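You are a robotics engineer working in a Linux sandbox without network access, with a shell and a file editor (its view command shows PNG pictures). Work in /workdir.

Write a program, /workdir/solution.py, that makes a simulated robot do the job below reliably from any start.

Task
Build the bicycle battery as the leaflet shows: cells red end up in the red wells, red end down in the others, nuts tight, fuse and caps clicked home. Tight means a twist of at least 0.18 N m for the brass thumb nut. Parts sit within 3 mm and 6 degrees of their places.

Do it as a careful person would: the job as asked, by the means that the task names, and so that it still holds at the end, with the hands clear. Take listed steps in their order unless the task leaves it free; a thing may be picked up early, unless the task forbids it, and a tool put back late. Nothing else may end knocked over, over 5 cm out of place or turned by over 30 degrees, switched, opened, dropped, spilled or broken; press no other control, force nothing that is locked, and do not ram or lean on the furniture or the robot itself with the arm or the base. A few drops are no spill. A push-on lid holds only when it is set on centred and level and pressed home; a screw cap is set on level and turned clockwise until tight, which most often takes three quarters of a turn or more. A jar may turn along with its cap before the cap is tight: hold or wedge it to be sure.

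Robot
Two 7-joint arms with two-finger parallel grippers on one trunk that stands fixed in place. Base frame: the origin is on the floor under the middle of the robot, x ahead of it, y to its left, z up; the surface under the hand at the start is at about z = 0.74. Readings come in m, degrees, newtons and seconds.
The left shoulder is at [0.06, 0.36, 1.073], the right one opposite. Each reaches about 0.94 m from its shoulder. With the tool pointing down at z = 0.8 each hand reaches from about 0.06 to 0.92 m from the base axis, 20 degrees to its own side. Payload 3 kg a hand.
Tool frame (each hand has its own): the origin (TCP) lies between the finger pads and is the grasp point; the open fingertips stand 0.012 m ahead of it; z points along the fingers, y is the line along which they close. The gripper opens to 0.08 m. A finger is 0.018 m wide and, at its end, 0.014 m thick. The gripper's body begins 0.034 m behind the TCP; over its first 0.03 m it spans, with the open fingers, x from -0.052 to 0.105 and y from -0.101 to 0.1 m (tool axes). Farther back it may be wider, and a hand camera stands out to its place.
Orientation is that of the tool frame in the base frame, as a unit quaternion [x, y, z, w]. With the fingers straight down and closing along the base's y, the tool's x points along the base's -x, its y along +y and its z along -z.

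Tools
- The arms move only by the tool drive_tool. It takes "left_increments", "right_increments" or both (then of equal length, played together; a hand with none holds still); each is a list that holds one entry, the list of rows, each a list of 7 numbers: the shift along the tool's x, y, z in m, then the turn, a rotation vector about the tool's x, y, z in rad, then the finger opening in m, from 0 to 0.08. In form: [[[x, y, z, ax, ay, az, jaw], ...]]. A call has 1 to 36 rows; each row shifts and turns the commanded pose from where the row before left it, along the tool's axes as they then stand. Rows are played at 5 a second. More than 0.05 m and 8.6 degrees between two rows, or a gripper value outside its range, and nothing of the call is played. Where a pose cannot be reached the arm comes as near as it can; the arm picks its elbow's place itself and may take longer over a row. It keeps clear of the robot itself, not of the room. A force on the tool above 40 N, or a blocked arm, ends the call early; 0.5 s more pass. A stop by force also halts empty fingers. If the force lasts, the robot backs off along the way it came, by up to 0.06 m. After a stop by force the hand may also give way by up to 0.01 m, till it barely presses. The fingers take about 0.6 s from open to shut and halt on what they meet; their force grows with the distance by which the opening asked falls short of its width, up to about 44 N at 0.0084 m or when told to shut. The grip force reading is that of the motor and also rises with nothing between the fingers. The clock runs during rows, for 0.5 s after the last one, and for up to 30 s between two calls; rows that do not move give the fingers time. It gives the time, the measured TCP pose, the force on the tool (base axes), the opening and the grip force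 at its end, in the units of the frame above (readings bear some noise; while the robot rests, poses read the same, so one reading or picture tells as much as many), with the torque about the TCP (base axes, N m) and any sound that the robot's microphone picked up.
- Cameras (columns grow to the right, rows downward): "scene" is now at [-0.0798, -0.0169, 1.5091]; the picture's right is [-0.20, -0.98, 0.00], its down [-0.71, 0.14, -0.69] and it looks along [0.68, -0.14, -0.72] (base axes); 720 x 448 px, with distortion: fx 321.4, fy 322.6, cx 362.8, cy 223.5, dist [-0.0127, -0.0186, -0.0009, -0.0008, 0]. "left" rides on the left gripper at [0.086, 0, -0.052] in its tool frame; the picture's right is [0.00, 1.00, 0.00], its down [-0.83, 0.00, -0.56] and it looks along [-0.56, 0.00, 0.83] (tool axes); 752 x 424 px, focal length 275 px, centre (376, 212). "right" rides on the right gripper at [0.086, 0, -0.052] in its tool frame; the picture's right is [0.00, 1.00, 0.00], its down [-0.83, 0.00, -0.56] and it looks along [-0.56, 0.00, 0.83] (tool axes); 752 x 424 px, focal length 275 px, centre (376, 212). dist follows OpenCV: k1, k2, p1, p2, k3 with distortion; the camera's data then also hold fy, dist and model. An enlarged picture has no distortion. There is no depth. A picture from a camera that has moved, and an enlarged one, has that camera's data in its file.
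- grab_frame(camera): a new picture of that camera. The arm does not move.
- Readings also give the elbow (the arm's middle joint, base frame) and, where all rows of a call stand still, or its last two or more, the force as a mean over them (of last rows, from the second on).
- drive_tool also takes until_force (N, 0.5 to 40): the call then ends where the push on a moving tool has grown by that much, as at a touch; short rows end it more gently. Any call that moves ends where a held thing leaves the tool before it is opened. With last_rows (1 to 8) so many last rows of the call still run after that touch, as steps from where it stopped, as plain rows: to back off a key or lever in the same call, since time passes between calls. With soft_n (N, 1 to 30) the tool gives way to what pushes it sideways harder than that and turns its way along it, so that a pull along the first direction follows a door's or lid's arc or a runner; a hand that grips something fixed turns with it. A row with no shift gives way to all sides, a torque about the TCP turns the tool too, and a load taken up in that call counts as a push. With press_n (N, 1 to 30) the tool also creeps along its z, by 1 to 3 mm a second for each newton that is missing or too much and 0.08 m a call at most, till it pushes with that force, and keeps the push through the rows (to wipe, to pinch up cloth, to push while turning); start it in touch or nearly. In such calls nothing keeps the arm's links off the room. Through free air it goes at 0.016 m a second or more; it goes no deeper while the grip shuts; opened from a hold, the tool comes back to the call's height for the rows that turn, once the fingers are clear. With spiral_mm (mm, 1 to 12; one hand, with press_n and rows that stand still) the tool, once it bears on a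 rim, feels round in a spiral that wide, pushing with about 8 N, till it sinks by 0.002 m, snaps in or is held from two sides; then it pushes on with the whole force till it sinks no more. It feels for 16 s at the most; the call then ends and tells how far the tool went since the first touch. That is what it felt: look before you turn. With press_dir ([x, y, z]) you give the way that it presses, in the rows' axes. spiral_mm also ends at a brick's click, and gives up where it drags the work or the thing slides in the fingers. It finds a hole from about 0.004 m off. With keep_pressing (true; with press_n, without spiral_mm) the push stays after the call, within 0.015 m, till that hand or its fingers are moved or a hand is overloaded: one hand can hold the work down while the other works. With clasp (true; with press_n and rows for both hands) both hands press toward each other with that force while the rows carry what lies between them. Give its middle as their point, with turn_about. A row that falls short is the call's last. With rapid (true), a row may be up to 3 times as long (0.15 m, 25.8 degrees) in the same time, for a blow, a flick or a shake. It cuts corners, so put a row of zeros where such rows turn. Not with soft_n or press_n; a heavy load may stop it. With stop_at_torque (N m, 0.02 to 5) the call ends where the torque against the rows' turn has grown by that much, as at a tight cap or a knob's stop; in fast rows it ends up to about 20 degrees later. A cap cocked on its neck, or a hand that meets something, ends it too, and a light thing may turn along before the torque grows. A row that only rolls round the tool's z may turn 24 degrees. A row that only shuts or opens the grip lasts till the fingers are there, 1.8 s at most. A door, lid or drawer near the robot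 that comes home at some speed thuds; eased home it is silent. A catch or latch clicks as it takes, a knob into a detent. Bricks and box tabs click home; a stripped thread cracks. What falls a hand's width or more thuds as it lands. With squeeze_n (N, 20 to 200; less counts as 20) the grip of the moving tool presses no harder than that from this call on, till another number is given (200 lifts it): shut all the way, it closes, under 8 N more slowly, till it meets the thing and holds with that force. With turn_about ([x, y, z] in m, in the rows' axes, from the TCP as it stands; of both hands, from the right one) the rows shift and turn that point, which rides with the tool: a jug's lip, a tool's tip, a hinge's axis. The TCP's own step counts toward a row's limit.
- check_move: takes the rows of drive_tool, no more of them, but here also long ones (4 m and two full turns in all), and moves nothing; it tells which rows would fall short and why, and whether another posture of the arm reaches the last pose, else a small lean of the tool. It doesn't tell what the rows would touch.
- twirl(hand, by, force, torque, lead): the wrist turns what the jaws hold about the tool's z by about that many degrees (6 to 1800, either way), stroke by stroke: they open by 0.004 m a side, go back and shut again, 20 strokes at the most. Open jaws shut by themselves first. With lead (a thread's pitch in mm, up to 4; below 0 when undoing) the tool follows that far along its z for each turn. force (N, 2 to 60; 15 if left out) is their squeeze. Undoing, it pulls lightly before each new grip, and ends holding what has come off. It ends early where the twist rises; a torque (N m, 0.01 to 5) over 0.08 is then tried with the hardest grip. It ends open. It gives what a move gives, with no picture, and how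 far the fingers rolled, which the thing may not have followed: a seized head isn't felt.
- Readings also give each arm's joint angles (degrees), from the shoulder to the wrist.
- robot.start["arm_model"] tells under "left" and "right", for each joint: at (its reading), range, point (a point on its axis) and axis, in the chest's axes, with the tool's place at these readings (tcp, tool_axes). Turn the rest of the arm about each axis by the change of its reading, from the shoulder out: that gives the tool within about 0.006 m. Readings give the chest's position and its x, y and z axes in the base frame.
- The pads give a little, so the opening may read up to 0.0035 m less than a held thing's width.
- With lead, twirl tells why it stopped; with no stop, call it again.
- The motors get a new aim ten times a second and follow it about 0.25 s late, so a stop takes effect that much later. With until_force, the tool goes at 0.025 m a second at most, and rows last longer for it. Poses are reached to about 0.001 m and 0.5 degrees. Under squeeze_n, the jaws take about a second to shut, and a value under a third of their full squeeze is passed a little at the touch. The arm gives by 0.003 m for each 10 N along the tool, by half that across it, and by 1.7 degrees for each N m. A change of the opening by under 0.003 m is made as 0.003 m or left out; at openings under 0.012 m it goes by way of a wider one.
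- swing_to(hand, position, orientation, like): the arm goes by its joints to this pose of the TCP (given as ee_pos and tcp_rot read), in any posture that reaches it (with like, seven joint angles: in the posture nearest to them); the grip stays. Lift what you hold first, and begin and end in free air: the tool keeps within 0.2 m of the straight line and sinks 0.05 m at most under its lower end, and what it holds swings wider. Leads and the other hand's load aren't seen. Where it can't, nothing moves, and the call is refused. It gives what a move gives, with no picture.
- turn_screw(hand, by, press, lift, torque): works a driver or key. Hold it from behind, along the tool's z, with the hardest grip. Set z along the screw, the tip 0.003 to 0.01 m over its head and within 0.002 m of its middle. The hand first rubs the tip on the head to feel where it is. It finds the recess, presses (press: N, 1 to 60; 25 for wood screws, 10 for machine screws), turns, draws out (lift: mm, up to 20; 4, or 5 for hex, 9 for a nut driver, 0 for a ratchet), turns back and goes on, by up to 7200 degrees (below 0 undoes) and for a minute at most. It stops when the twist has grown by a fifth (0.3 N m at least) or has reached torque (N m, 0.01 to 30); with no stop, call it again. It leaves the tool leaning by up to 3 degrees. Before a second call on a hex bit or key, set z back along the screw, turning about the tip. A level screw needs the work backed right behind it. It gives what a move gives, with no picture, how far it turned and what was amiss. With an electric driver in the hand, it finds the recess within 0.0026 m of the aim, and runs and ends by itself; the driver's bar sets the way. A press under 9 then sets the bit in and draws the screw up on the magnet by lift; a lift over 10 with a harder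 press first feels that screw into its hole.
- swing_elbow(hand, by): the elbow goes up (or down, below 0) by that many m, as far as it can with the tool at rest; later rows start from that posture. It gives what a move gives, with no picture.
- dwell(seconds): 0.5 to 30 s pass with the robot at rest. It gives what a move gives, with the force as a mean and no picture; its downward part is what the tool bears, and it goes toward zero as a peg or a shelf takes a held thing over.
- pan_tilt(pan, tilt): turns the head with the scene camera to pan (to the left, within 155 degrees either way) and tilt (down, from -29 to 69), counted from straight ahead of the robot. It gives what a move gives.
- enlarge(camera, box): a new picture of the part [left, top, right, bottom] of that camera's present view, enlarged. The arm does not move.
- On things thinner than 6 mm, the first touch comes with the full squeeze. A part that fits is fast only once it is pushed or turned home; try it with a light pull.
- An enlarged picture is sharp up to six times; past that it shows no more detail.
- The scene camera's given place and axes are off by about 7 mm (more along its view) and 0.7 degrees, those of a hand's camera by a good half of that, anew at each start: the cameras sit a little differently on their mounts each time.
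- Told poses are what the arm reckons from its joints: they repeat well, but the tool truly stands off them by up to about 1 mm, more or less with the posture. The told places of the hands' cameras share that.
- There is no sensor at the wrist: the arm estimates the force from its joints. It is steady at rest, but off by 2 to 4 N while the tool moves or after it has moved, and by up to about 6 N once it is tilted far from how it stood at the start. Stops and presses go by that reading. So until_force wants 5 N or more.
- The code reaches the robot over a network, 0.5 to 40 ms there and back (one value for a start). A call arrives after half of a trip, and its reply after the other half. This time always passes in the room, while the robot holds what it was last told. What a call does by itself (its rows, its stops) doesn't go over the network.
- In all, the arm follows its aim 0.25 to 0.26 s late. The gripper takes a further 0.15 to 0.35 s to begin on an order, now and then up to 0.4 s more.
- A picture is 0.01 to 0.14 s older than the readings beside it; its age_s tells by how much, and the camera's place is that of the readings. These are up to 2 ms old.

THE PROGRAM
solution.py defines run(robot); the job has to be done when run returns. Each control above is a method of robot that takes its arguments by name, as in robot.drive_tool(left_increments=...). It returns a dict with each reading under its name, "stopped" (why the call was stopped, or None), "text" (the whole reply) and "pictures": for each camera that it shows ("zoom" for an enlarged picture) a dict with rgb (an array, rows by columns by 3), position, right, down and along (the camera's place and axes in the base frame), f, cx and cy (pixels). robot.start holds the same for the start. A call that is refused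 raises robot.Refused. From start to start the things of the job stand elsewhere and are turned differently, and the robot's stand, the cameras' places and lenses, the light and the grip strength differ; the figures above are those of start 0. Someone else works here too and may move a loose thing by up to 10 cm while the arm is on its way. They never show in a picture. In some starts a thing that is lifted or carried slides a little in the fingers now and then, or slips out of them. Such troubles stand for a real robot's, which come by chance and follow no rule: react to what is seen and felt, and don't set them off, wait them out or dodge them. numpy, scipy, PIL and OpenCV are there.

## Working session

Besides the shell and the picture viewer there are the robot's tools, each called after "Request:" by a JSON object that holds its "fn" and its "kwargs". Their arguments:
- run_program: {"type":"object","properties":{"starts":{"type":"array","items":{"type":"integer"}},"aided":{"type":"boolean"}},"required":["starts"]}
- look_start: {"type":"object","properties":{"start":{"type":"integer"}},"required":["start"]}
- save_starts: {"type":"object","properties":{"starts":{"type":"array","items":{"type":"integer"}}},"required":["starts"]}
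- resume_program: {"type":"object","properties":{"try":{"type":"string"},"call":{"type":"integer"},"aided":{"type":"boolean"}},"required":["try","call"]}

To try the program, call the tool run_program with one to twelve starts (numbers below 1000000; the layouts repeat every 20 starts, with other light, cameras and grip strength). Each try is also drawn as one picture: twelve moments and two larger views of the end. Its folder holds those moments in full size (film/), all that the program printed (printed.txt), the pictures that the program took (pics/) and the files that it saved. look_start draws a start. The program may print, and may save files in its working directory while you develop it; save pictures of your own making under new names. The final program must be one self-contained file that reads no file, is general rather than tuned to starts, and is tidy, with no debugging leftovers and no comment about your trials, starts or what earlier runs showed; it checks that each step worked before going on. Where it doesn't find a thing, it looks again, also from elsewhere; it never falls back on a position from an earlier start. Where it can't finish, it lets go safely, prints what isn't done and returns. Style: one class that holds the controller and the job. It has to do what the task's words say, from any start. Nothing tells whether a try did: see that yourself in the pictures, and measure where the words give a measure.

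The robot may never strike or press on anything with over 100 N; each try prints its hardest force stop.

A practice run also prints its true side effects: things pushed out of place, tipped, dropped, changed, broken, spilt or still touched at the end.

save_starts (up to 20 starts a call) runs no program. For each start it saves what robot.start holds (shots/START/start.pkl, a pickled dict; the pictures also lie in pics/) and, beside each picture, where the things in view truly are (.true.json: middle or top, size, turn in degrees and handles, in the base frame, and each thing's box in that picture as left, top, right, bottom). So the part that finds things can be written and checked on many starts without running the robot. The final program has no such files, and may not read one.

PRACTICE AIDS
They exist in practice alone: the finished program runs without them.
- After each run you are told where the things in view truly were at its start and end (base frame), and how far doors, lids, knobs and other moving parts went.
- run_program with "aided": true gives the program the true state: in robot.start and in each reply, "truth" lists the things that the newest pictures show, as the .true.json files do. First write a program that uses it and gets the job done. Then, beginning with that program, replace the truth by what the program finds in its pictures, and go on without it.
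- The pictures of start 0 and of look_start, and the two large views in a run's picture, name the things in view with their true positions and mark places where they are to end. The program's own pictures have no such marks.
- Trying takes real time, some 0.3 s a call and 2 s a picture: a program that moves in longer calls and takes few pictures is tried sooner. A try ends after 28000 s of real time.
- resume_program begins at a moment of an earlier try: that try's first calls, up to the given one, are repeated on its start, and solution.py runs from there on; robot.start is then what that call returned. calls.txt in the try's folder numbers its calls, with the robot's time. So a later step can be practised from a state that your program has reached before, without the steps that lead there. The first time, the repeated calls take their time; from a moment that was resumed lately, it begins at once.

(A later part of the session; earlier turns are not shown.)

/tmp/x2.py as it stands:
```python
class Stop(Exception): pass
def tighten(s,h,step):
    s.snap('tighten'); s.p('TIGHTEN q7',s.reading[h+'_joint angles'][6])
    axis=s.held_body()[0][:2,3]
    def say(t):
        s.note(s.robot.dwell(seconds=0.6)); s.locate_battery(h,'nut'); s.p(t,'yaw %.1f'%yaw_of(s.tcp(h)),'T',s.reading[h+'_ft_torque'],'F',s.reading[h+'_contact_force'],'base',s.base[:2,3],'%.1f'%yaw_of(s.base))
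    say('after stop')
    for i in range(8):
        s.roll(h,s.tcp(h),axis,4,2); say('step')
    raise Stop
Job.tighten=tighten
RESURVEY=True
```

View /workdir/runs/018_start0/film.png

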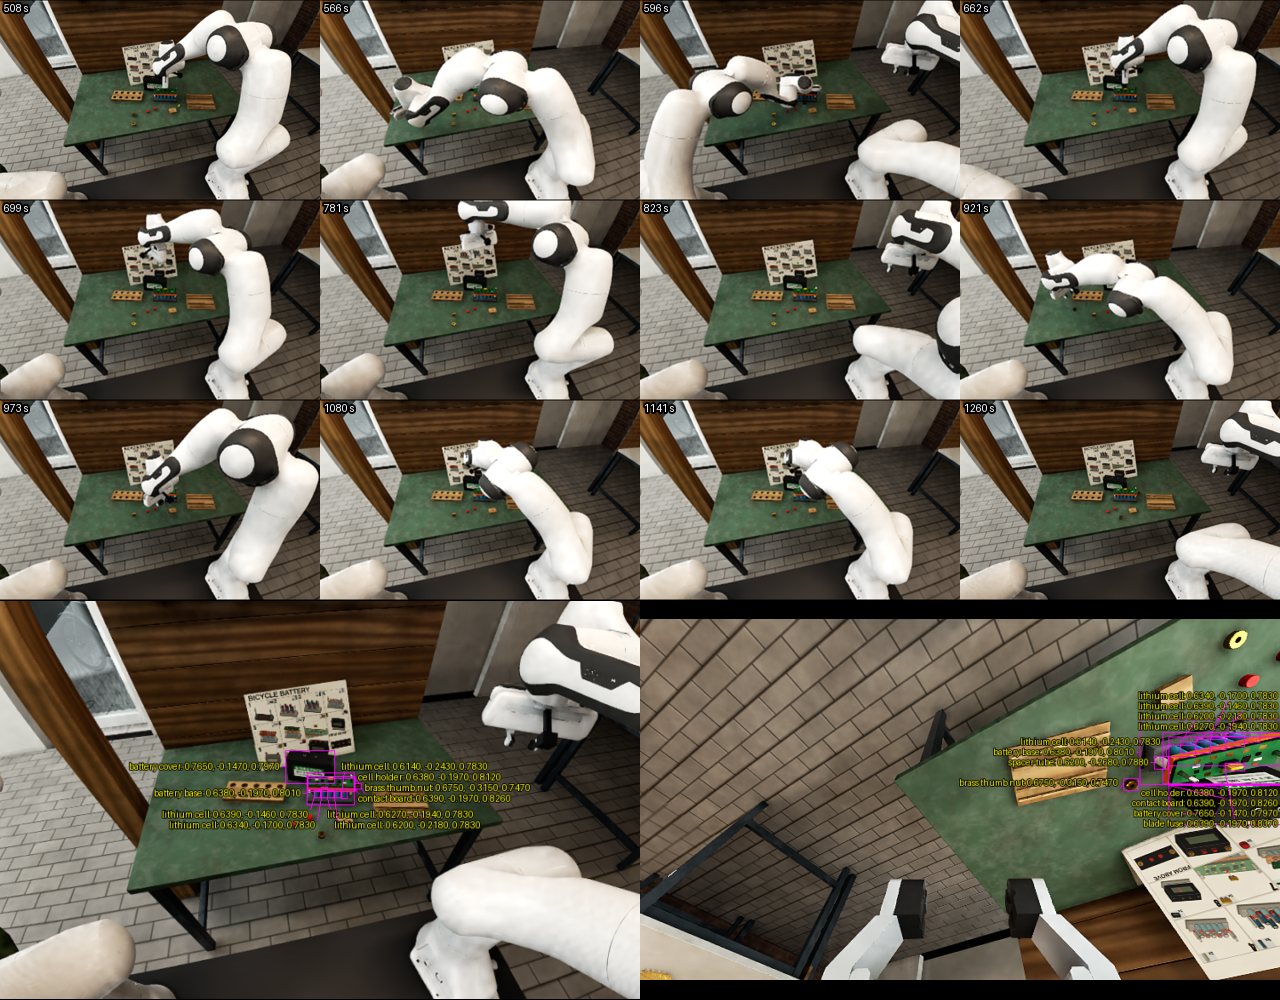

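```bash
cd /workdir; ls runs/017_start0 runs/018_start0; wc -l runs/017_start0/calls.txt runs/018_start0/calls.txt; head -3 runs/017_start0/calls.txt | cut -c1-200; tail -5 runs/017_start0/calls.txt | cut -c1-200; grep -n "DONE\|END" runs/017_start0/printed.txt; sed -n '330,336p;420,428p' runs/017_start0/calls.txt | cut -c1-160; head -5 runs/018_start0/printed.txt
```

```text
runs/017_start0:
calls.txt
film
film.png
log.pkl
pics
printed.txt
solution.py

runs/018_start0:
calls.txt
film
film.png
log.pkl
pics
printed.txt
solution.py
  466 runs/017_start0/calls.txt
  773 runs/018_start0/calls.txt
 1239 total
1 2.2 s drive_tool
2 4.3 s drive_tool
3 4.3 s grab_frame
462 718.6 s dwell
463 718.6 s enlarge
464 720.1 s drive_tool
465 721.2 s dwell
466 721.2 s enlarge
46:[639s c69] DONE fuse 15 base [ 638.3  -198.39] -104.9
63:[674s c92] DONE cover 16 base [ 638.33 -198.2 ] -104.9
152:[721s c134] END real 295s cpu 19s
330 506.1 s drive_tool
331 507.8 s drive_tool
332 507.8 s enlarge
333 511.2 s drive_tool
334 513.0 s drive_tool
335 514.9 s swing_to
336 518.6 s drive_tool
420 665.6 s drive_tool
421 670.7 s drive_tool
422 672.0 s drive_tool
423 673.8 s drive_tool
424 673.8 s enlarge
425 676.3 s drive_tool
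426 676.3 s enlarge
427 682.3 s drive_tool
428 682.3 s enlarge
[680s c429]    swing left [28.9, -60.0, -39.5, 133.6, -34.1, 98.1, 30.7] -> [-36.7, -40.0, 0.4, 136.3, -0.1, 83.8, -7.0]
[689s c442] identify 4s missing {} base (array([ 762.55, -145.17]), -112.7)
      lea54(957,-147) cap95(553,-102) cap94(537,-49) nut92(530,47) nut87(456,55)
      fit#0 calibrate v14 s=0.79 n=1769 d=[ 4.18 -0.35 -0.  ] r=[ 0.08 -0.01  0.23]
      fit#1 calibrate v14 s=0.79 n=1769 d=[0. 0. 0.] r=[ 0.08 -0.01 -0.  ]
```

```bash
cd /workdir; sed -n 44,66p runs/017_start0/printed.txt | cut -c1-220; sed -n '400,428p' runs/018_start0/calls.txt | tr '\n' ';'; echo;  sed -n '400,428p' runs/017_start0/calls.txt | tr '\n' ';'; ls runs/018_start0/film runs/018_start0/pics | head -40
```

```text
      fit#21 height_over_seat v24 s=0.93 n=86 d=[ 0.73 -0.22  0.89] r=[ 0.15  0.07 -0.13]
      fit#22 height_over_seat v24 s=0.93 n=86 d=[ 0.69 -0.21 -2.35] r=[ 0.17  0.07 -0.13]
[639s c69] DONE fuse 15 base [ 638.3  -198.39] -104.9
      fit#23 take v25 s=0.95 n=231 d=[-0.52 -0.81  0.61] r=[ 0.01 -0.04  0.17]
      play c72 lower right ok=True {'until_force': 10} z=866.0 err=[ 0.66  0.14 -0.25] rot=[ 0.34 -0.1   0.02] F=[0.1, -0.5, 1.5] T=[0.12, 0.08, -0.12] jaw=78.0 None
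      fit#24 take v26 s=0.96 n=462 d=[-0.06  0.08  0.04] r=[ 0.02 -0.03  0.01]
      play c74 lower right ok=True {'until_force': 7} z=841.7 err=[0.3  0.42 0.42] rot=[-0.18  0.11  0.03] F=[-0.2, -0.9, 0.5] T=[0.18, 0.12, -0.1] jaw=78.0 None
[647s c74] GRASP cover right at [ 766.14 -148.77  793.78] tilt 0 slant 0 grip [  0.   0. 101.] q [ -8.  56.  35.  76. -34.  58. -37.]
      play c75 grasp right ok=True {'squeeze_n': 40} z=841.9 err=[-0.4 -0.1  0.2] rot=[ 0.16 -0.03 -0.09] F=[-0.8, -1.2, 0.1] T=[0.15, 0.14, -0.2] jaw=59.5 None
      fit#25 grasp v27 s=0.91 n=196 d=[-0.02 -0.28 -0.06] r=[ 0.14 -0.05 -0.08]
[652s c77] INSERT cover [0. 0.] cost 1.0 lift 0.0 slant 0 held [ 0.62 -0.54  0.68]
[655s c79]    swing right [-9.2, 44.1, 40.8, 68.0, -27.8, 77.4, -41.0] -> [16.0, 37.4, 0.9, 69.0, -0.4, 73.5, -53.5]
      fit#26 measure_load v28 s=0.89 n=197 d=[-0.14 -0.02  0.1 ] r=[-0.   -0.05  0.02]
      fit#27 locate_battery v29 s=0.95 n=349 d=[0.02 0.19 0.34] r=[-0.    0.02 -0.08]
      fit#28 locate_battery v29 s=0.92 n=117 d=[-0.09  0.03  0.07] r=[-0.    0.01  0.05]
      play c84 lower right ok=True {'until_force': 10} z=934.8 err=[ 1.36 -0.58 -0.78] rot=[-0.01  0.05  0.04] F=[-0.8, 0.6, -1.4] T=[0.02, 0.02, 0.18] jaw=59.5 None
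      play c89 insert right ok=False {'until_force': 7} z=849.9 err=[ 0.56 -0.18  2.82] rot=[ 0.04 -0.2  -0.21] F=[-0.3, -0.2, 1.3] T=[0.04, 0.15, 0.18] jaw=59.5 stopped in row 23 (right hand): the force on the tool chan
      fit#29 height_over_seat v30 s=0.93 n=222 d=[ 0.17  0.36 -0.07] r=[-0.09  0.04  0.26]
      fit#30 height_over_seat v30 s=0.31 n=180 d=[-0.09  0.27 -0.07] r=[ 0.13 -0.07  0.1 ]
[674s c92] DONE cover 16 base [ 638.33 -198.2 ] -104.9
      fit#31 take v31 s=0.75 n=106 d=[ 0.34 -1.17 -1.11] r=[-0.01  0.   -0.  ]
      play c95 lower right ok=True {'until_force': 10} z=778.2 err=[-0.    0.55  0.2 ] rot=[-0.23 -0.35 -0.03] F=[-0.5, -0.2, 1.0] T=[0.15, 0.07, 0.02] jaw=36.0 None
      fit#32 take v32 s=0.52 n=287 d=[-0.77 -0.55  2.3 ] r=[ 0.01  0.01 -0.01]
400 639.2 s drive_tool;401 639.2 s enlarge;402 642.4 s drive_tool;403 642.4 s enlarge;404 644.8 s drive_tool;405 644.8 s grab_frame;406 646.8 s drive_tool;407 649.0 s drive_tool;408 649.0 s grab_frame;409 650.9 s drive_tool;410 652.1 s drive_tool;411 653.9 s swing_to;412 655.4 s drive_tool;413 655.5 s grab_frame;414 655.5 s enlarge;415 657.3 s drive_tool;416 660.4 s drive_tool;417 661.5 s drive_tool;418 662.6 s drive_tool;419 663.7 s drive_tool;420 664.8 s drive_tool;421 669.4 s drive_tool;422 670.9 s drive_tool;423 672.6 s drive_tool;424 672.6 s enlarge;425 672.6 s grab_frame;426 672.7 s grab_frame;427 676.0 s drive_tool;428 677.2 s drive_tool;
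400 639.2 s drive_tool;401 639.2 s enlarge;402 642.4 s drive_tool;403 642.4 s enlarge;404 644.8 s drive_tool;405 644.8 s grab_frame;406 646.8 s drive_tool;407 649.0 s drive_tool;408 649.0 s grab_frame;409 651.6 s drive_tool;410 652.8 s drive_tool;411 654.7 s swing_to;412 656.2 s drive_tool;413 656.2 s grab_frame;414 656.3 s enlarge;415 658.0 s drive_tool;416 661.1 s drive_tool;417 662.3 s drive_tool;418 663.4 s drive_tool;419 664.5 s drive_tool;420 665.6 s drive_tool;421 670.7 s drive_tool;422 672.0 s drive_tool;423 673.8 s drive_tool;424 673.8 s enlarge;425 676.3 s drive_tool;426 676.3 s enlarge;427 682.3 s drive_tool;428 682.3 s enlarge;runs/018_start0/film:
00_508s.png
01_566s.png
02_596s.png
03_662s.png
04_699s.png
05_781s.png
06_823s.png
07_921s.png
08_973s.png
09_1080s.png
10_1141s.png
11_1260s.png

runs/018_start0/pics:
470_zoom.json
470_zoom.png
471_left.json
471_left.png
472_right.json
472_right.png
477_left.json
477_left.png
478_zoom.json
478_zoom.png
479_zoom.json
479_zoom.png
480_zoom.json
480_zoom.png
481_zoom.json
481_zoom.png
484_right.json
484_right.png
485_zoom.json
485_zoom.png
486_zoom.json
486_zoom.png
487_zoom.json
487_zoom.png
488_zoom.json
```

View /workdir/runs/017_start0/film.png

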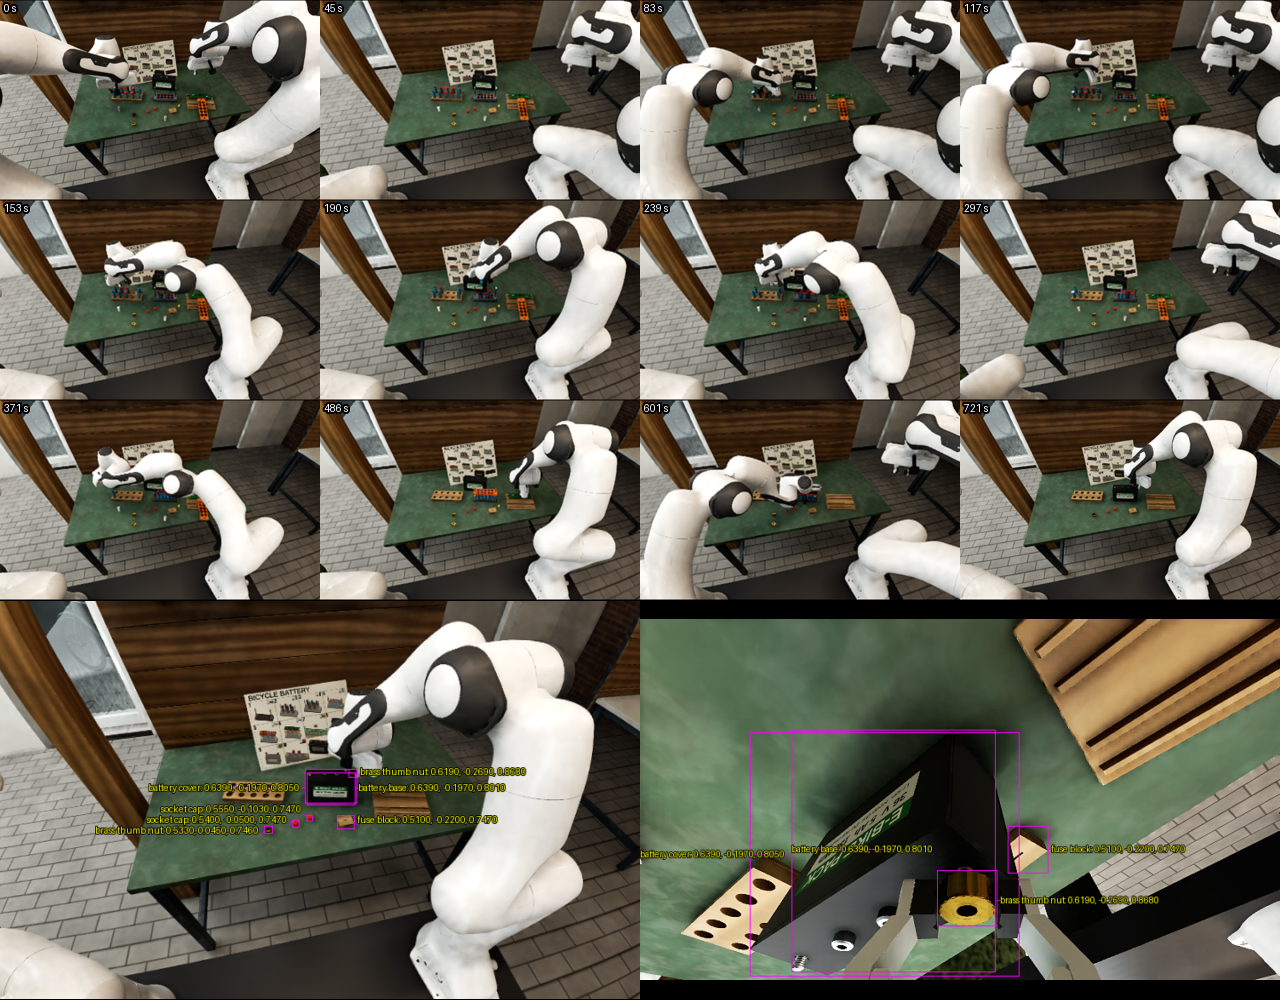

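```bash
cd /workdir; python3 dev/lg.py 017 state 69; sed -i 's/CALL0=69/CALL0=424/' /tmp/state.py; ./mk dev/log.py /tmp/state.py /tmp/x2.py; tail -c 900 solution.py | head -c 300
```

```text
DL39q+ahD3vaj2Yd/8L3v/8/FF3/sqB89uOgZW475/JYj1+z3tKM/vnHZqd/66zecfsE/HnXcQ/+963Wn/OsTPvXSt/7P0kuvv/5Da59w/LIXLt135+uXjs3++pYn/3D2defcfNHPb65xyNeOOuTKbbOHPO7k7bcvf8U1m99+3V1P/Op9W7dsP3L5Satef9GyJ5937rvvPP1Tm6/+3M93ve5Jyy5ad/F992956LmXf/KW607b9qUf73r90iXju3596YK3zr7u4bErX/3c8CufnFm4csOZa6Z3fv9P7DMxb2L
```

Request:
{"fn": "resume_program", "kwargs": {"try": "017_start0", "call": 424}}

```text
start 0: the program ran to its end; ended at 925 s after 165 calls; force stops 0; side effects: bp nut0 is still touched; picture: runs/019_start0/film.png
truly, at the start (base frame, m): battery base middle [0.638, -0.197, 0.801], turned -105.0 degrees; lithium cell middle [0.685, 0.04, 0.78], turned -105.0 degrees; lithium cell middle [0.721, 0.173, 0.78], turned -105.0 degrees; lithium cell middle [0.746, 0.071, 0.78], turned -105.0 degrees; lithium cell middle [0.709, 0.129, 0.78], turned -105.0 degrees; lithium cell middle [0.734, 0.027, 0.78], turned -105.0 degrees; lithium cell middle [0.769, 0.16, 0.78], turned -105.0 degrees; lithium cell middle [0.697, 0.084, 0.78], turned -105.0 degrees; lithium cell middle [0.722, -0.017, 0.78], turned -105.0 degrees; lithium cell middle [0.757, 0.116, 0.78], turned -105.0 degrees; lithium cell middle [0.673, -0.004, 0.78], turned -105.0 degrees; cell holder middle [0.473, -0.425, 0.759], turned -13.0 degrees; contact board middle [0.593, -0.453, 0.765], turned -104.0 degrees; battery cover middle [0.766, -0.216, 0.797], turned 70.0 degrees; spacer tube middle [0.599, 0.143, 0.758], turned -121.0 degrees; spacer tube middle [0.449, -0.153, 0.758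], turned -1.0 degrees
truly, at the end (base frame, m): battery base middle [0.636, -0.196, 0.801], turned -107.0 degrees; lithium cell middle [0.625, -0.192, 0.783], turned -127.0 degrees; lithium cell middle [0.609, -0.24, 0.783], turned 162.0 degrees; lithium cell middle [0.617, -0.216, 0.783], turned -96.0 degrees; lithium cell middle [0.639, -0.145, 0.783], turned 12.0 degrees; lithium cell middle [0.632, -0.168, 0.783], turned -92.0 degrees; cell holder middle [0.636, -0.196, 0.812], turned 73.0 degrees; contact board middle [0.636, -0.196, 0.826], turned -107.0 degrees; battery cover middle [0.636, -0.195, 0.805], turned 73.0 degrees; spacer tube middle [0.658, -0.125, 0.788], turned -10.0 degrees; blade fuse middle [0.636, -0.196, 0.837], turned 72.0 degrees; brass thumb nut middle [0.614, -0.267, 0.861], turned -48.0 degrees; brass thumb nut middle [0.533, 0.045, 0.746], turned -81.0 degrees; socket cap middle [0.54, -0.05, 0.747], turned 79.0 degrees; socket cap middle [0.555, -0.103, 0.747], turned 38.0 degrees; fuse block middle [0.51, -0.22, 0.747], turned -90.0 degrees
ep yaw -88.1 T [0.17, 0.1, 0.25] F [-0.5, 0.2, 1.2] base [ 635.98 -195.57] -107.5
      fit#68 locate_battery v51 s=0.88 n=113 d=[-0.09  0.01 -0.18] r=[-0.    0.   -0.03]
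      fit#69 locate_battery v51 s=0.00 n=0 d=[0. 0. 0.] r=[ 0.  0. -0.]
[922s c586] step yaw -91.9 T [0.1, 0.16, 0.2] F [-1.0, -0.1, 1.1] base [ 635.89 -195.56] -107.6
      fit#70 locate_battery v52 s=0.87 n=109 d=[ 0.01  0.02 -0.43] r=[-0.    0.    0.03]
      fit#71 locate_battery v52 s=0.00 n=0 d=[0. 0. 0.] r=[-0.  0.  0.]
[925s c589] step yaw -96.0 T [-0.1, 0.14, 0.25] F [-3.3, -0.2, 1.4] base [ 635.89 -195.55] -107.5
Traceback (most recent call last):
  File "solution.py", line 1463, in run
    try: EXPERIMENT(j) if EXPERIMENT else j.run()
                                          ~~~~~^^
  File "solution.py", line 807, in run
    self.advance()
    ~~~~~~~~~~~~^^
  File "solution.py", line 824, in advance
    self.take()
    ~~~~~~~~~^^
  File "solution.py", line 1172, in take
    self.grasp(hand, thing, grip)
    ~~~~~~~~~~^^^^^^^^^^^^^^^^^^^
  File "solution.py", line 1436, in grasp
    s.p('GRASP',thing.kind,h,'at',thing.middle,'tilt %.0f slant %.0f'%(tilt_of(thing.pose),slant_of(s.tcp(h))),'grip',twist(grip.tool)[:3],'q',np.round(s.reading[h+'_joint angles'])); super().grasp(h,thing,grip)
                                                                                                                                                                                        ~~~~~~~~~~~~~^^^^^^^^^^^^^^
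  File "solution.py", line 1187, in grasp
    self.put()
    ~~~~~~~~^^
  File "solution.py", line 1216, in put
    self.insert(*min(ways, key=lambda pair: pair[0].cost))
    ~~~~~~~~~~~^^^^^^^^^^^^^^^^^^^^^^^^^^^^^^^^^^^^^^^^^^^
  File "solution.py", line 1438, in insert
    s.p('INSERT',step[0],step[1][:2,3],'cost %.1f lift %.1f slant %.0f'%(way.cost,way.lift,slant_of(way.tool)),'held',(s.load.pose@at(z=HANDLING[step[0]].height))[:3,3]); super().insert(way,step)
                                                                                                                                                                           ~~~~~~~~~~~~~~^^^^^^^^^^
  File "solution.py", line 1274, in insert
    self.screw_down(hand, step)
    ~~~~~~~~~~~~~~~^^^^^^^^^^^^
  File "solution.py", line 1358, in screw_down
    return self.tighten(hand, step)
           ~~~~~~~~~~~~^^^^^^^^^^^^
  File "solution.py", line 1478, in tighten
    raise Stop
<run_path>.Stop
[925s c589] END real 536s cpu 20s
```

```bash
cd /workdir; grep -n "" runs/019_start0/printed.txt | sed -n '1,175p' | cut -c1-235 | sed 's/^[0-9]*:      / /' | sed -n '18,140p'
```

```text
 fit#12 calibrate v18 s=0.84 n=518 d=[ 0.  0. -0.] r=[-0. -0.  0.]
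 fit#13 calibrate v19 s=0.86 n=551 d=[-0. -0. -0.] r=[ 0.  0. -0.]
20:[734s c467] identify 4s missing {} base (array([ 639.16, -197.53]), -105.1)
 lea54(961,-150) cov76(768,-146) cap97(541,-50) cap96(556,-102) nut93(535,47) nut87(459,55)
22:[734s c467] calibrated {'left': array([ 84.73,   0.63, -50.28,   0.24,  -0.35,   0.07]), 'right': array([ 90.8 ,  -3.26, -52.15,   0.01,   0.34,   0.49])}
 fit#14 take v20 s=0.96 n=231 d=[-0.88  0.68  0.19] r=[ 0.01 -0.07  0.15]
 play c471 lower right ok=True {'until_force': 10} z=866.3 err=[ 0.98 -0.2   0.46] rot=[-0.22  0.12  0.26] F=[0.3, -1.0, 1.9] T=[0.22, 0.06, -0.04] jaw=79.9 None
 fit#15 take v21 s=0.95 n=462 d=[-0.13 -0.02 -0.01] r=[ 0.03 -0.01  0.02]
 play c473 lower right ok=True {'until_force': 7} z=840.9 err=[0.07 0.05 0.07] rot=[-0.19  0.12 -0.3 ] F=[-0.4, 0.7, 1.7] T=[0.02, 0.04, 0.05] jaw=79.9 None
27:[752s c473] GRASP cover right at [ 766.88 -145.59  793.33] tilt 0 slant 0 grip [  0.   0. 101.] q [ 10.  50.  10.  77. -10.  54. -46.]
 play c474 grasp right ok=True {'squeeze_n': 40} z=841.1 err=[-0.2  0.1  0.2] rot=[ 0.32 -0.06 -0.  ] F=[-1.1, 0.1, 3.9] T=[-0.29, 0.4, -0.03] jaw=59.5 None
 fit#16 grasp v22 s=0.94 n=189 d=[-0.03 -0.1   0.2 ] r=[-0.03 -0.04  0.11]
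30:[757s c476] INSERT cover [0. 0.] cost 1.0 lift 0.0 slant 0 held [ 0.27 -0.14  0.06]
 fit#17 measure_load v23 s=0.92 n=189 d=[-0.02  0.04 -0.01] r=[ 0.02 -0.03  0.  ]
 fit#18 locate_battery v24 s=0.86 n=346 d=[-0.76  0.85  0.03] r=[ 0.   -0.01 -0.12]
 fit#19 locate_battery v24 s=0.93 n=117 d=[-0.08  0.01  0.02] r=[-0.   -0.01  0.02]
 play c481 lower right ok=True {'until_force': 10} z=936.6 err=[0.45 0.66 1.53] rot=[ 0.27 -0.27 -0.1 ] F=[-1.4, 0.2, 0.5] T=[0.0, -0.03, 0.05] jaw=59.5 None
 play c486 insert right ok=False {'until_force': 7} z=849.2 err=[ 0.05 -0.34  2.63] rot=[-0.05 -0.23 -0.1 ] F=[-0.2, -1.5, 1.5] T=[0.34, 0.18, 0.23] jaw=59.5 stopped in row 23 (right hand): the force on the tool changed by as m
 fit#20 height_over_seat v25 s=0.94 n=219 d=[ 0.06 -0.14 -0.12] r=[-0.11  0.02  0.12]
 fit#21 height_over_seat v25 s=0.29 n=182 d=[-0.33 -0.12 -0.58] r=[ 0.52 -0.02 -0.02]
38:[776s c489] DONE cover 16 base [ 638.4  -196.69] -105.3
 fit#22 take v26 s=0.78 n=158 d=[-1.65 -1.4   0.36] r=[ 0.01 -0.   -0.  ]
 play c492 lower right ok=True {'until_force': 10} z=780.1 err=[-0.19  0.23  1.26] rot=[ 0.1   0.05 -0.03] F=[-0.9, 0.1, 1.2] T=[0.13, 0.03, 0.06] jaw=36.0 None
 fit#23 take v27 s=0.81 n=418 d=[ 0.1  -0.17  0.18] r=[ 0.05 -0.01  0.01]
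 play c494 lower right ok=True {'until_force': 7} z=754.9 err=[0.02 0.11 0.88] rot=[-0.2  -0.39 -0.02] F=[0.5, -0.2, 2.0] T=[0.1, 0.17, 0.06] jaw=36.0 None
43:[787s c494] GRASP nut right at [457.49  53.8  746.57] tilt 0 slant 0 grip [ 0.   0.  13.5] q [ 33.  37.  12. 119. -17.  25.  12.]
 play c495 grasp right ok=True {'squeeze_n': 40} z=754.4 err=[ 0.1  0.  -0.5] rot=[ 0.  0. -0.] F=[0.4, -0.1, 1.6] T=[0.1, 0.14, 0.04] jaw=24.0 None
 fit#24 grasp v28 s=0.88 n=184 d=[ 0.12 -0.04  0.06] r=[0.43 0.07 0.03]
46:[790s c497] INSERT nut [74.  0.] cost 1.0 lift 0.0 slant 0 held [ 0.21 -0.12  0.32]
 fit#25 measure_load v29 s=0.91 n=170 d=[-0.02  0.01 -0.02] r=[0.04 0.02 0.  ]
 fit#26 locate_battery v30 s=0.84 n=372 d=[ 0.39 -0.29 -0.84] r=[-0.09 -0.05  0.04]
 fit#27 locate_battery v30 s=0.77 n=84 d=[-0.34 -0.54 -0.01] r=[-0.01  0.   -0.16]
 play c501 lower right ok=True {'until_force': 10} z=879.9 err=[-0.24 -0.11  0.06] rot=[ 0.11  0.26 -0.03] F=[-0.8, 0.2, 1.0] T=[0.05, 0.09, -0.01] jaw=24.0 None
 fit#28 locate_battery v31 s=0.86 n=315 d=[-0.3   0.3  -0.88] r=[-0.08 -0.04  0.14]
 fit#29 locate_battery v31 s=0.76 n=45 d=[-0.49 -0.37  0.05] r=[ 0.    0.   -0.06]
 play c506 insert right ok=False {'until_force': 6} z=875.8 err=[-0.07 -0.2   9.46] rot=[ 0.34  0.15 -0.14] F=[-0.3, -0.6, 0.8] T=[-0.05, 0.06, 0.08] jaw=24.0 stopped in row 5 (right hand): the force on the tool changed by as m
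 play c507 screw_down right ok=True {'stop_at_torque': 0.35} z=874.7 err=[-0.17 -0.11  1.02] rot=[-0.08 -0.06  0.29] F=[-0.6, -1.0, 0.7] T=[0.3, 0.06, 0.04] jaw=24.0 None
 fit#30 locate_battery v32 s=0.81 n=299 d=[ 0.08  0.21 -0.54] r=[-0.05 -0.01 -0.47]
 fit#31 locate_battery v32 s=0.59 n=61 d=[-0.37  0.12  0.04] r=[ 0.01 -0.    0.08]
 fit#32 height_over_seat v33 s=0.37 n=158 d=[ 0.43 -0.4   1.77] r=[-0.26 -0.04  0.  ]
 fit#33 height_over_seat v33 s=0.80 n=166 d=[ 0.07 -0.61 -0.13] r=[-0.22 -0.01  0.  ]
 play c517 screw_down right ok=True {'stop_at_torque': 0.35} z=873.7 err=[-1.02 -0.43  0.45] rot=[ 0.07 -0.04  0.06] F=[-2.1, -4.0, 1.0] T=[0.05, -0.06, 0.03] jaw=24.0 None
 fit#34 locate_battery v34 s=0.80 n=293 d=[-0.52  0.45 -0.58] r=[-0.05 -0.01 -0.16]
 fit#35 locate_battery v34 s=0.64 n=67 d=[-0.41 -0.51 -0.02] r=[-0.01  0.01  0.25]
 fit#36 height_over_seat v35 s=0.35 n=159 d=[ 0.54 -0.22  0.83] r=[-0.26  0.06 -0.  ]
 fit#37 height_over_seat v35 s=0.82 n=164 d=[ 0.45 -0.6   0.16] r=[-0.23 -0.29 -0.  ]
 play c527 screw_down right ok=True {'stop_at_torque': 0.35} z=873.2 err=[-0.2  -0.22  0.66] rot=[-0.02  0.04  0.02] F=[-0.8, -1.3, 1.3] T=[0.27, -0.01, -0.16] jaw=23.5 None
 fit#38 locate_battery v36 s=0.81 n=293 d=[-0.13  0.2  -0.5 ] r=[-0.07  0.    0.05]
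 fit#39 locate_battery v36 s=0.66 n=59 d=[-0.44 -0.45  0.05] r=[0.  0.  0.1]
 fit#40 height_over_seat v37 s=0.39 n=158 d=[ 0.07 -0.47  0.02] r=[-0.13  0.02 -0.  ]
 fit#41 height_over_seat v37 s=0.79 n=164 d=[ 0.46 -0.9  -0.2 ] r=[-0.16 -0.12  0.  ]
 play c534 screw_down right ok=True {'stop_at_torque': 0.35} z=872.3 err=[-0.5  -0.3   0.45] rot=[0.14 0.43 0.47] F=[-2.2, -3.8, 0.5] T=[0.2, -0.24, -0.03] jaw=22.3 None
 fit#42 locate_battery v38 s=0.79 n=296 d=[-0.52 -0.13 -0.67] r=[-0.07 -0.02 -0.31]
 fit#43 locate_battery v38 s=0.67 n=60 d=[-0.47 -0.41  0.05] r=[0. 0. 0.]
 fit#44 height_over_seat v39 s=0.38 n=157 d=[ 0.38 -0.08 -0.73] r=[-0.17 -0.23  0.  ]
 fit#45 height_over_seat v39 s=0.76 n=163 d=[ 0.46 -0.44 -0.14] r=[-0.32 -0.34  0.  ]
 play c544 screw_down right ok=True {'stop_at_torque': 0.35} z=871.4 err=[-0.44 -0.21  0.65] rot=[0.05 0.05 0.1 ] F=[0.5, 0.4, 0.2] T=[0.13, 0.38, 0.01] jaw=22.3 None
 fit#46 locate_battery v40 s=0.80 n=291 d=[-0.46  0.13 -0.64] r=[-0.05 -0.01 -0.22]
 fit#47 locate_battery v40 s=0.53 n=70 d=[-0.16 -0.08 -0.04] r=[-0.    0.    0.16]
 fit#48 height_over_seat v41 s=0.81 n=159 d=[ 0.31 -0.85  2.38] r=[-0.35 -0.23 -0.  ]
 fit#49 height_over_seat v41 s=0.83 n=161 d=[ 0.42 -0.83 -0.45] r=[-0.3  -0.26  0.  ]
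 play c554 screw_down right ok=True {'stop_at_torque': 0.35} z=870.2 err=[-1.06 -0.59  0.55] rot=[-0.06 -0.17  0.48] F=[-0.9, -2.8, 1.6] T=[-0.02, 0.03, 0.04] jaw=22.3 None
 fit#50 locate_battery v42 s=0.81 n=288 d=[-0.29  0.37 -0.42] r=[-0.04  0.01 -0.29]
 fit#51 locate_battery v42 s=0.68 n=88 d=[-0.12 -0.37  0.04] r=[0. 0. 0.]
 fit#52 height_over_seat v43 s=0.78 n=158 d=[ 0.43 -0.93  1.57] r=[-0.31 -0.15 -0.  ]
 fit#53 height_over_seat v43 s=0.79 n=158 d=[ 0.5  -0.92 -0.1 ] r=[-0.28 -0.15 -0.  ]
 play c563 screw_down right ok=False {'stop_at_torque': 0.35} z=869.8 err=[-2.26  0.08  0.65] rot=[ -0.06   0.02 -17.15] F=[-1.2, 1.3, 2.3] T=[0.22, -0.05, -0.12] jaw=22.3 stopped in row 24 (right hand): the torque grew by the 
85:[903s c563] TIGHTEN q7 69.6
 fit#54 locate_battery v44 s=0.83 n=219 d=[-1.05 -0.01 -0.07] r=[-0.    0.02 -0.58]
 fit#55 locate_battery v44 s=0.50 n=46 d=[-0.15  0.12 -0.01] r=[ 0.  0. -0.]
88:[904s c565] after stop yaw -64.7 T [0.11, -0.01, -0.02] F [-2.0, 1.5, 2.2] base [ 635.59 -195.45] -107.1
 fit#56 locate_battery v45 s=0.85 n=216 d=[-0.01 -0.03 -0.11] r=[-0.01  0.02 -0.06]
 fit#57 locate_battery v45 s=0.57 n=44 d=[-0.14  0.11 -0.01] r=[ 0.  0. -0.]
91:[907s c568] step yaw -68.0 T [0.17, -0.01, 0.26] F [-1.2, -0.3, 1.7] base [ 635.57 -195.48] -107.1
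 fit#58 locate_battery v46 s=0.85 n=218 d=[ 0.13  0.04 -0.09] r=[ 0.01  0.02 -0.09]
 fit#59 locate_battery v46 s=0.69 n=45 d=[-0.04  0.07 -0.01] r=[0.   0.   0.03]
94:[909s c571] step yaw -71.9 T [0.11, 0.22, 0.4] F [0.0, 0.1, 1.4] base [ 635.71 -195.44] -107.2
 fit#60 locate_battery v47 s=0.88 n=218 d=[ 0.08 -0.04 -0.15] r=[ 0.03  0.02 -0.02]
 fit#61 locate_battery v47 s=1.00 n=22 d=[ 0.64 -0.21  0.01] r=[-0.    0.   -0.05]
97:[912s c574] step yaw -75.8 T [0.12, 0.16, 0.36] F [1.0, -0.5, 0.8] base [ 635.79 -195.48] -107.2
 fit#62 locate_battery v48 s=0.78 n=196 d=[ 0.33 -0.09 -0.29] r=[ 0.05  0.01 -0.16]
 fit#63 locate_battery v48 s=1.00 n=22 d=[ 0.42 -0.13  0.  ] r=[-0.   -0.   -0.03]
100:[914s c577] step yaw -79.8 T [0.2, 0.08, 0.33] F [-0.7, -2.0, 1.6] base [ 636.12 -195.57] -107.4
 fit#64 locate_battery v49 s=0.60 n=194 d=[-0.21  0.19 -0.16] r=[ 0.03  0.01 -0.01]
 fit#65 locate_battery v49 s=0.00 n=0 d=[ 1.13 -0.37  0.01] r=[-0.  -0.   0.1]
103:[917s c580] step yaw -83.8 T [0.06, 0.13, 0.32] F [-1.3, -0.5, 1.3] base [ 635.92 -195.39] -107.4
 fit#66 locate_battery v50 s=0.83 n=184 d=[ 0.06 -0.18 -0.24] r=[ 0.04  0.   -0.15]
 fit#67 locate_battery v50 s=1.00 n=22 d=[ 0.06 -0.02 -0.  ] r=[-0.    0.   -0.05]
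106:[920s c583] step yaw -88.1 T [0.17, 0.1, 0.25] F [-0.5, 0.2, 1.2] base [ 635.98 -195.57] -107.5
 fit#68 locate_battery v51 s=0.88 n=113 d=[-0.09  0.01 -0.18] r=[-0.    0.   -0.03]
 fit#69 locate_battery v51 s=0.00 n=0 d=[0. 0. 0.] r=[ 0.  0. -0.]
109:[922s c586] step yaw -91.9 T [0.1, 0.16, 0.2] F [-1.0, -0.1, 1.1] base [ 635.89 -195.56] -107.6
 fit#70 locate_battery v52 s=0.87 n=109 d=[ 0.01  0.02 -0.43] r=[-0.    0.    0.03]
 fit#71 locate_battery v52 s=0.00 n=0 d=[0. 0. 0.] r=[-0.  0.  0.]
112:[925s c589] step yaw -96.0 T [-0.1, 0.14, 0.25] F [-3.3, -0.2, 1.4] base [ 635.89 -195.55] -107.5
113:Traceback (most recent call last):
114:  File "solution.py", line 1463, in run
115:    try: EXPERIMENT(j) if EXPERIMENT else j.run()
                                     ~~~~~^^
117:  File "solution.py", line 807, in run
118:    self.advance()
119:    ~~~~~~~~~~~~^^
120:  File "solution.py", line 824, in advance
121:    self.take()
122:    ~~~~~~~~~^^
123:  File "solution.py", line 1172, in take
124:    self.grasp(hand, thing, grip)
125:    ~~~~~~~~~~^^^^^^^^^^^^^^^^^^^
126:  File "solution.py", line 1436, in grasp
127:    s.p('GRASP',thing.kind,h,'at',thing.middle,'tilt %.0f slant %.0f'%(tilt_of(thing.pose),slant_of(s.tcp(h))),'grip',twist(grip.tool)[:3],'q',np.round(s.reading[h+'_joint angles'])); super().grasp(h,thing,grip)
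                                                                                                                                                                                   ~~~~~~~~~~~~~^^^^^^^^^^^^^^
129:  File "solution.py", line 1187, in grasp
130:    self.put()
131:    ~~~~~~~~^^
132:  File "solution.py", line 1216, in put
133:    self.insert(*min(ways, key=lambda pair: pair[0].cost))
134:    ~~~~~~~~~~~^^^^^^^^^^^^^^^^^^^^^^^^^^^^^^^^^^^^^^^^^^^
135:  File "solution.py", line 1438, in insert
136:    s.p('INSERT',step[0],step[1][:2,3],'cost %.1f lift %.1f slant %.0f'%(way.cost,way.lift,slant_of(way.tool)),'held',(s.load.pose@at(z=HANDLING[step[0]].height))[:3,3]); super().insert(way,step)
                                                                                                                                                                      ~~~~~~~~~~~~~~^^^^^^^^^^
138:  File "solution.py", line 1274, in insert
139:    self.screw_down(hand, step)
140:    ~~~~~~~~~~~~~~~^^^^^^^^^^^^
```

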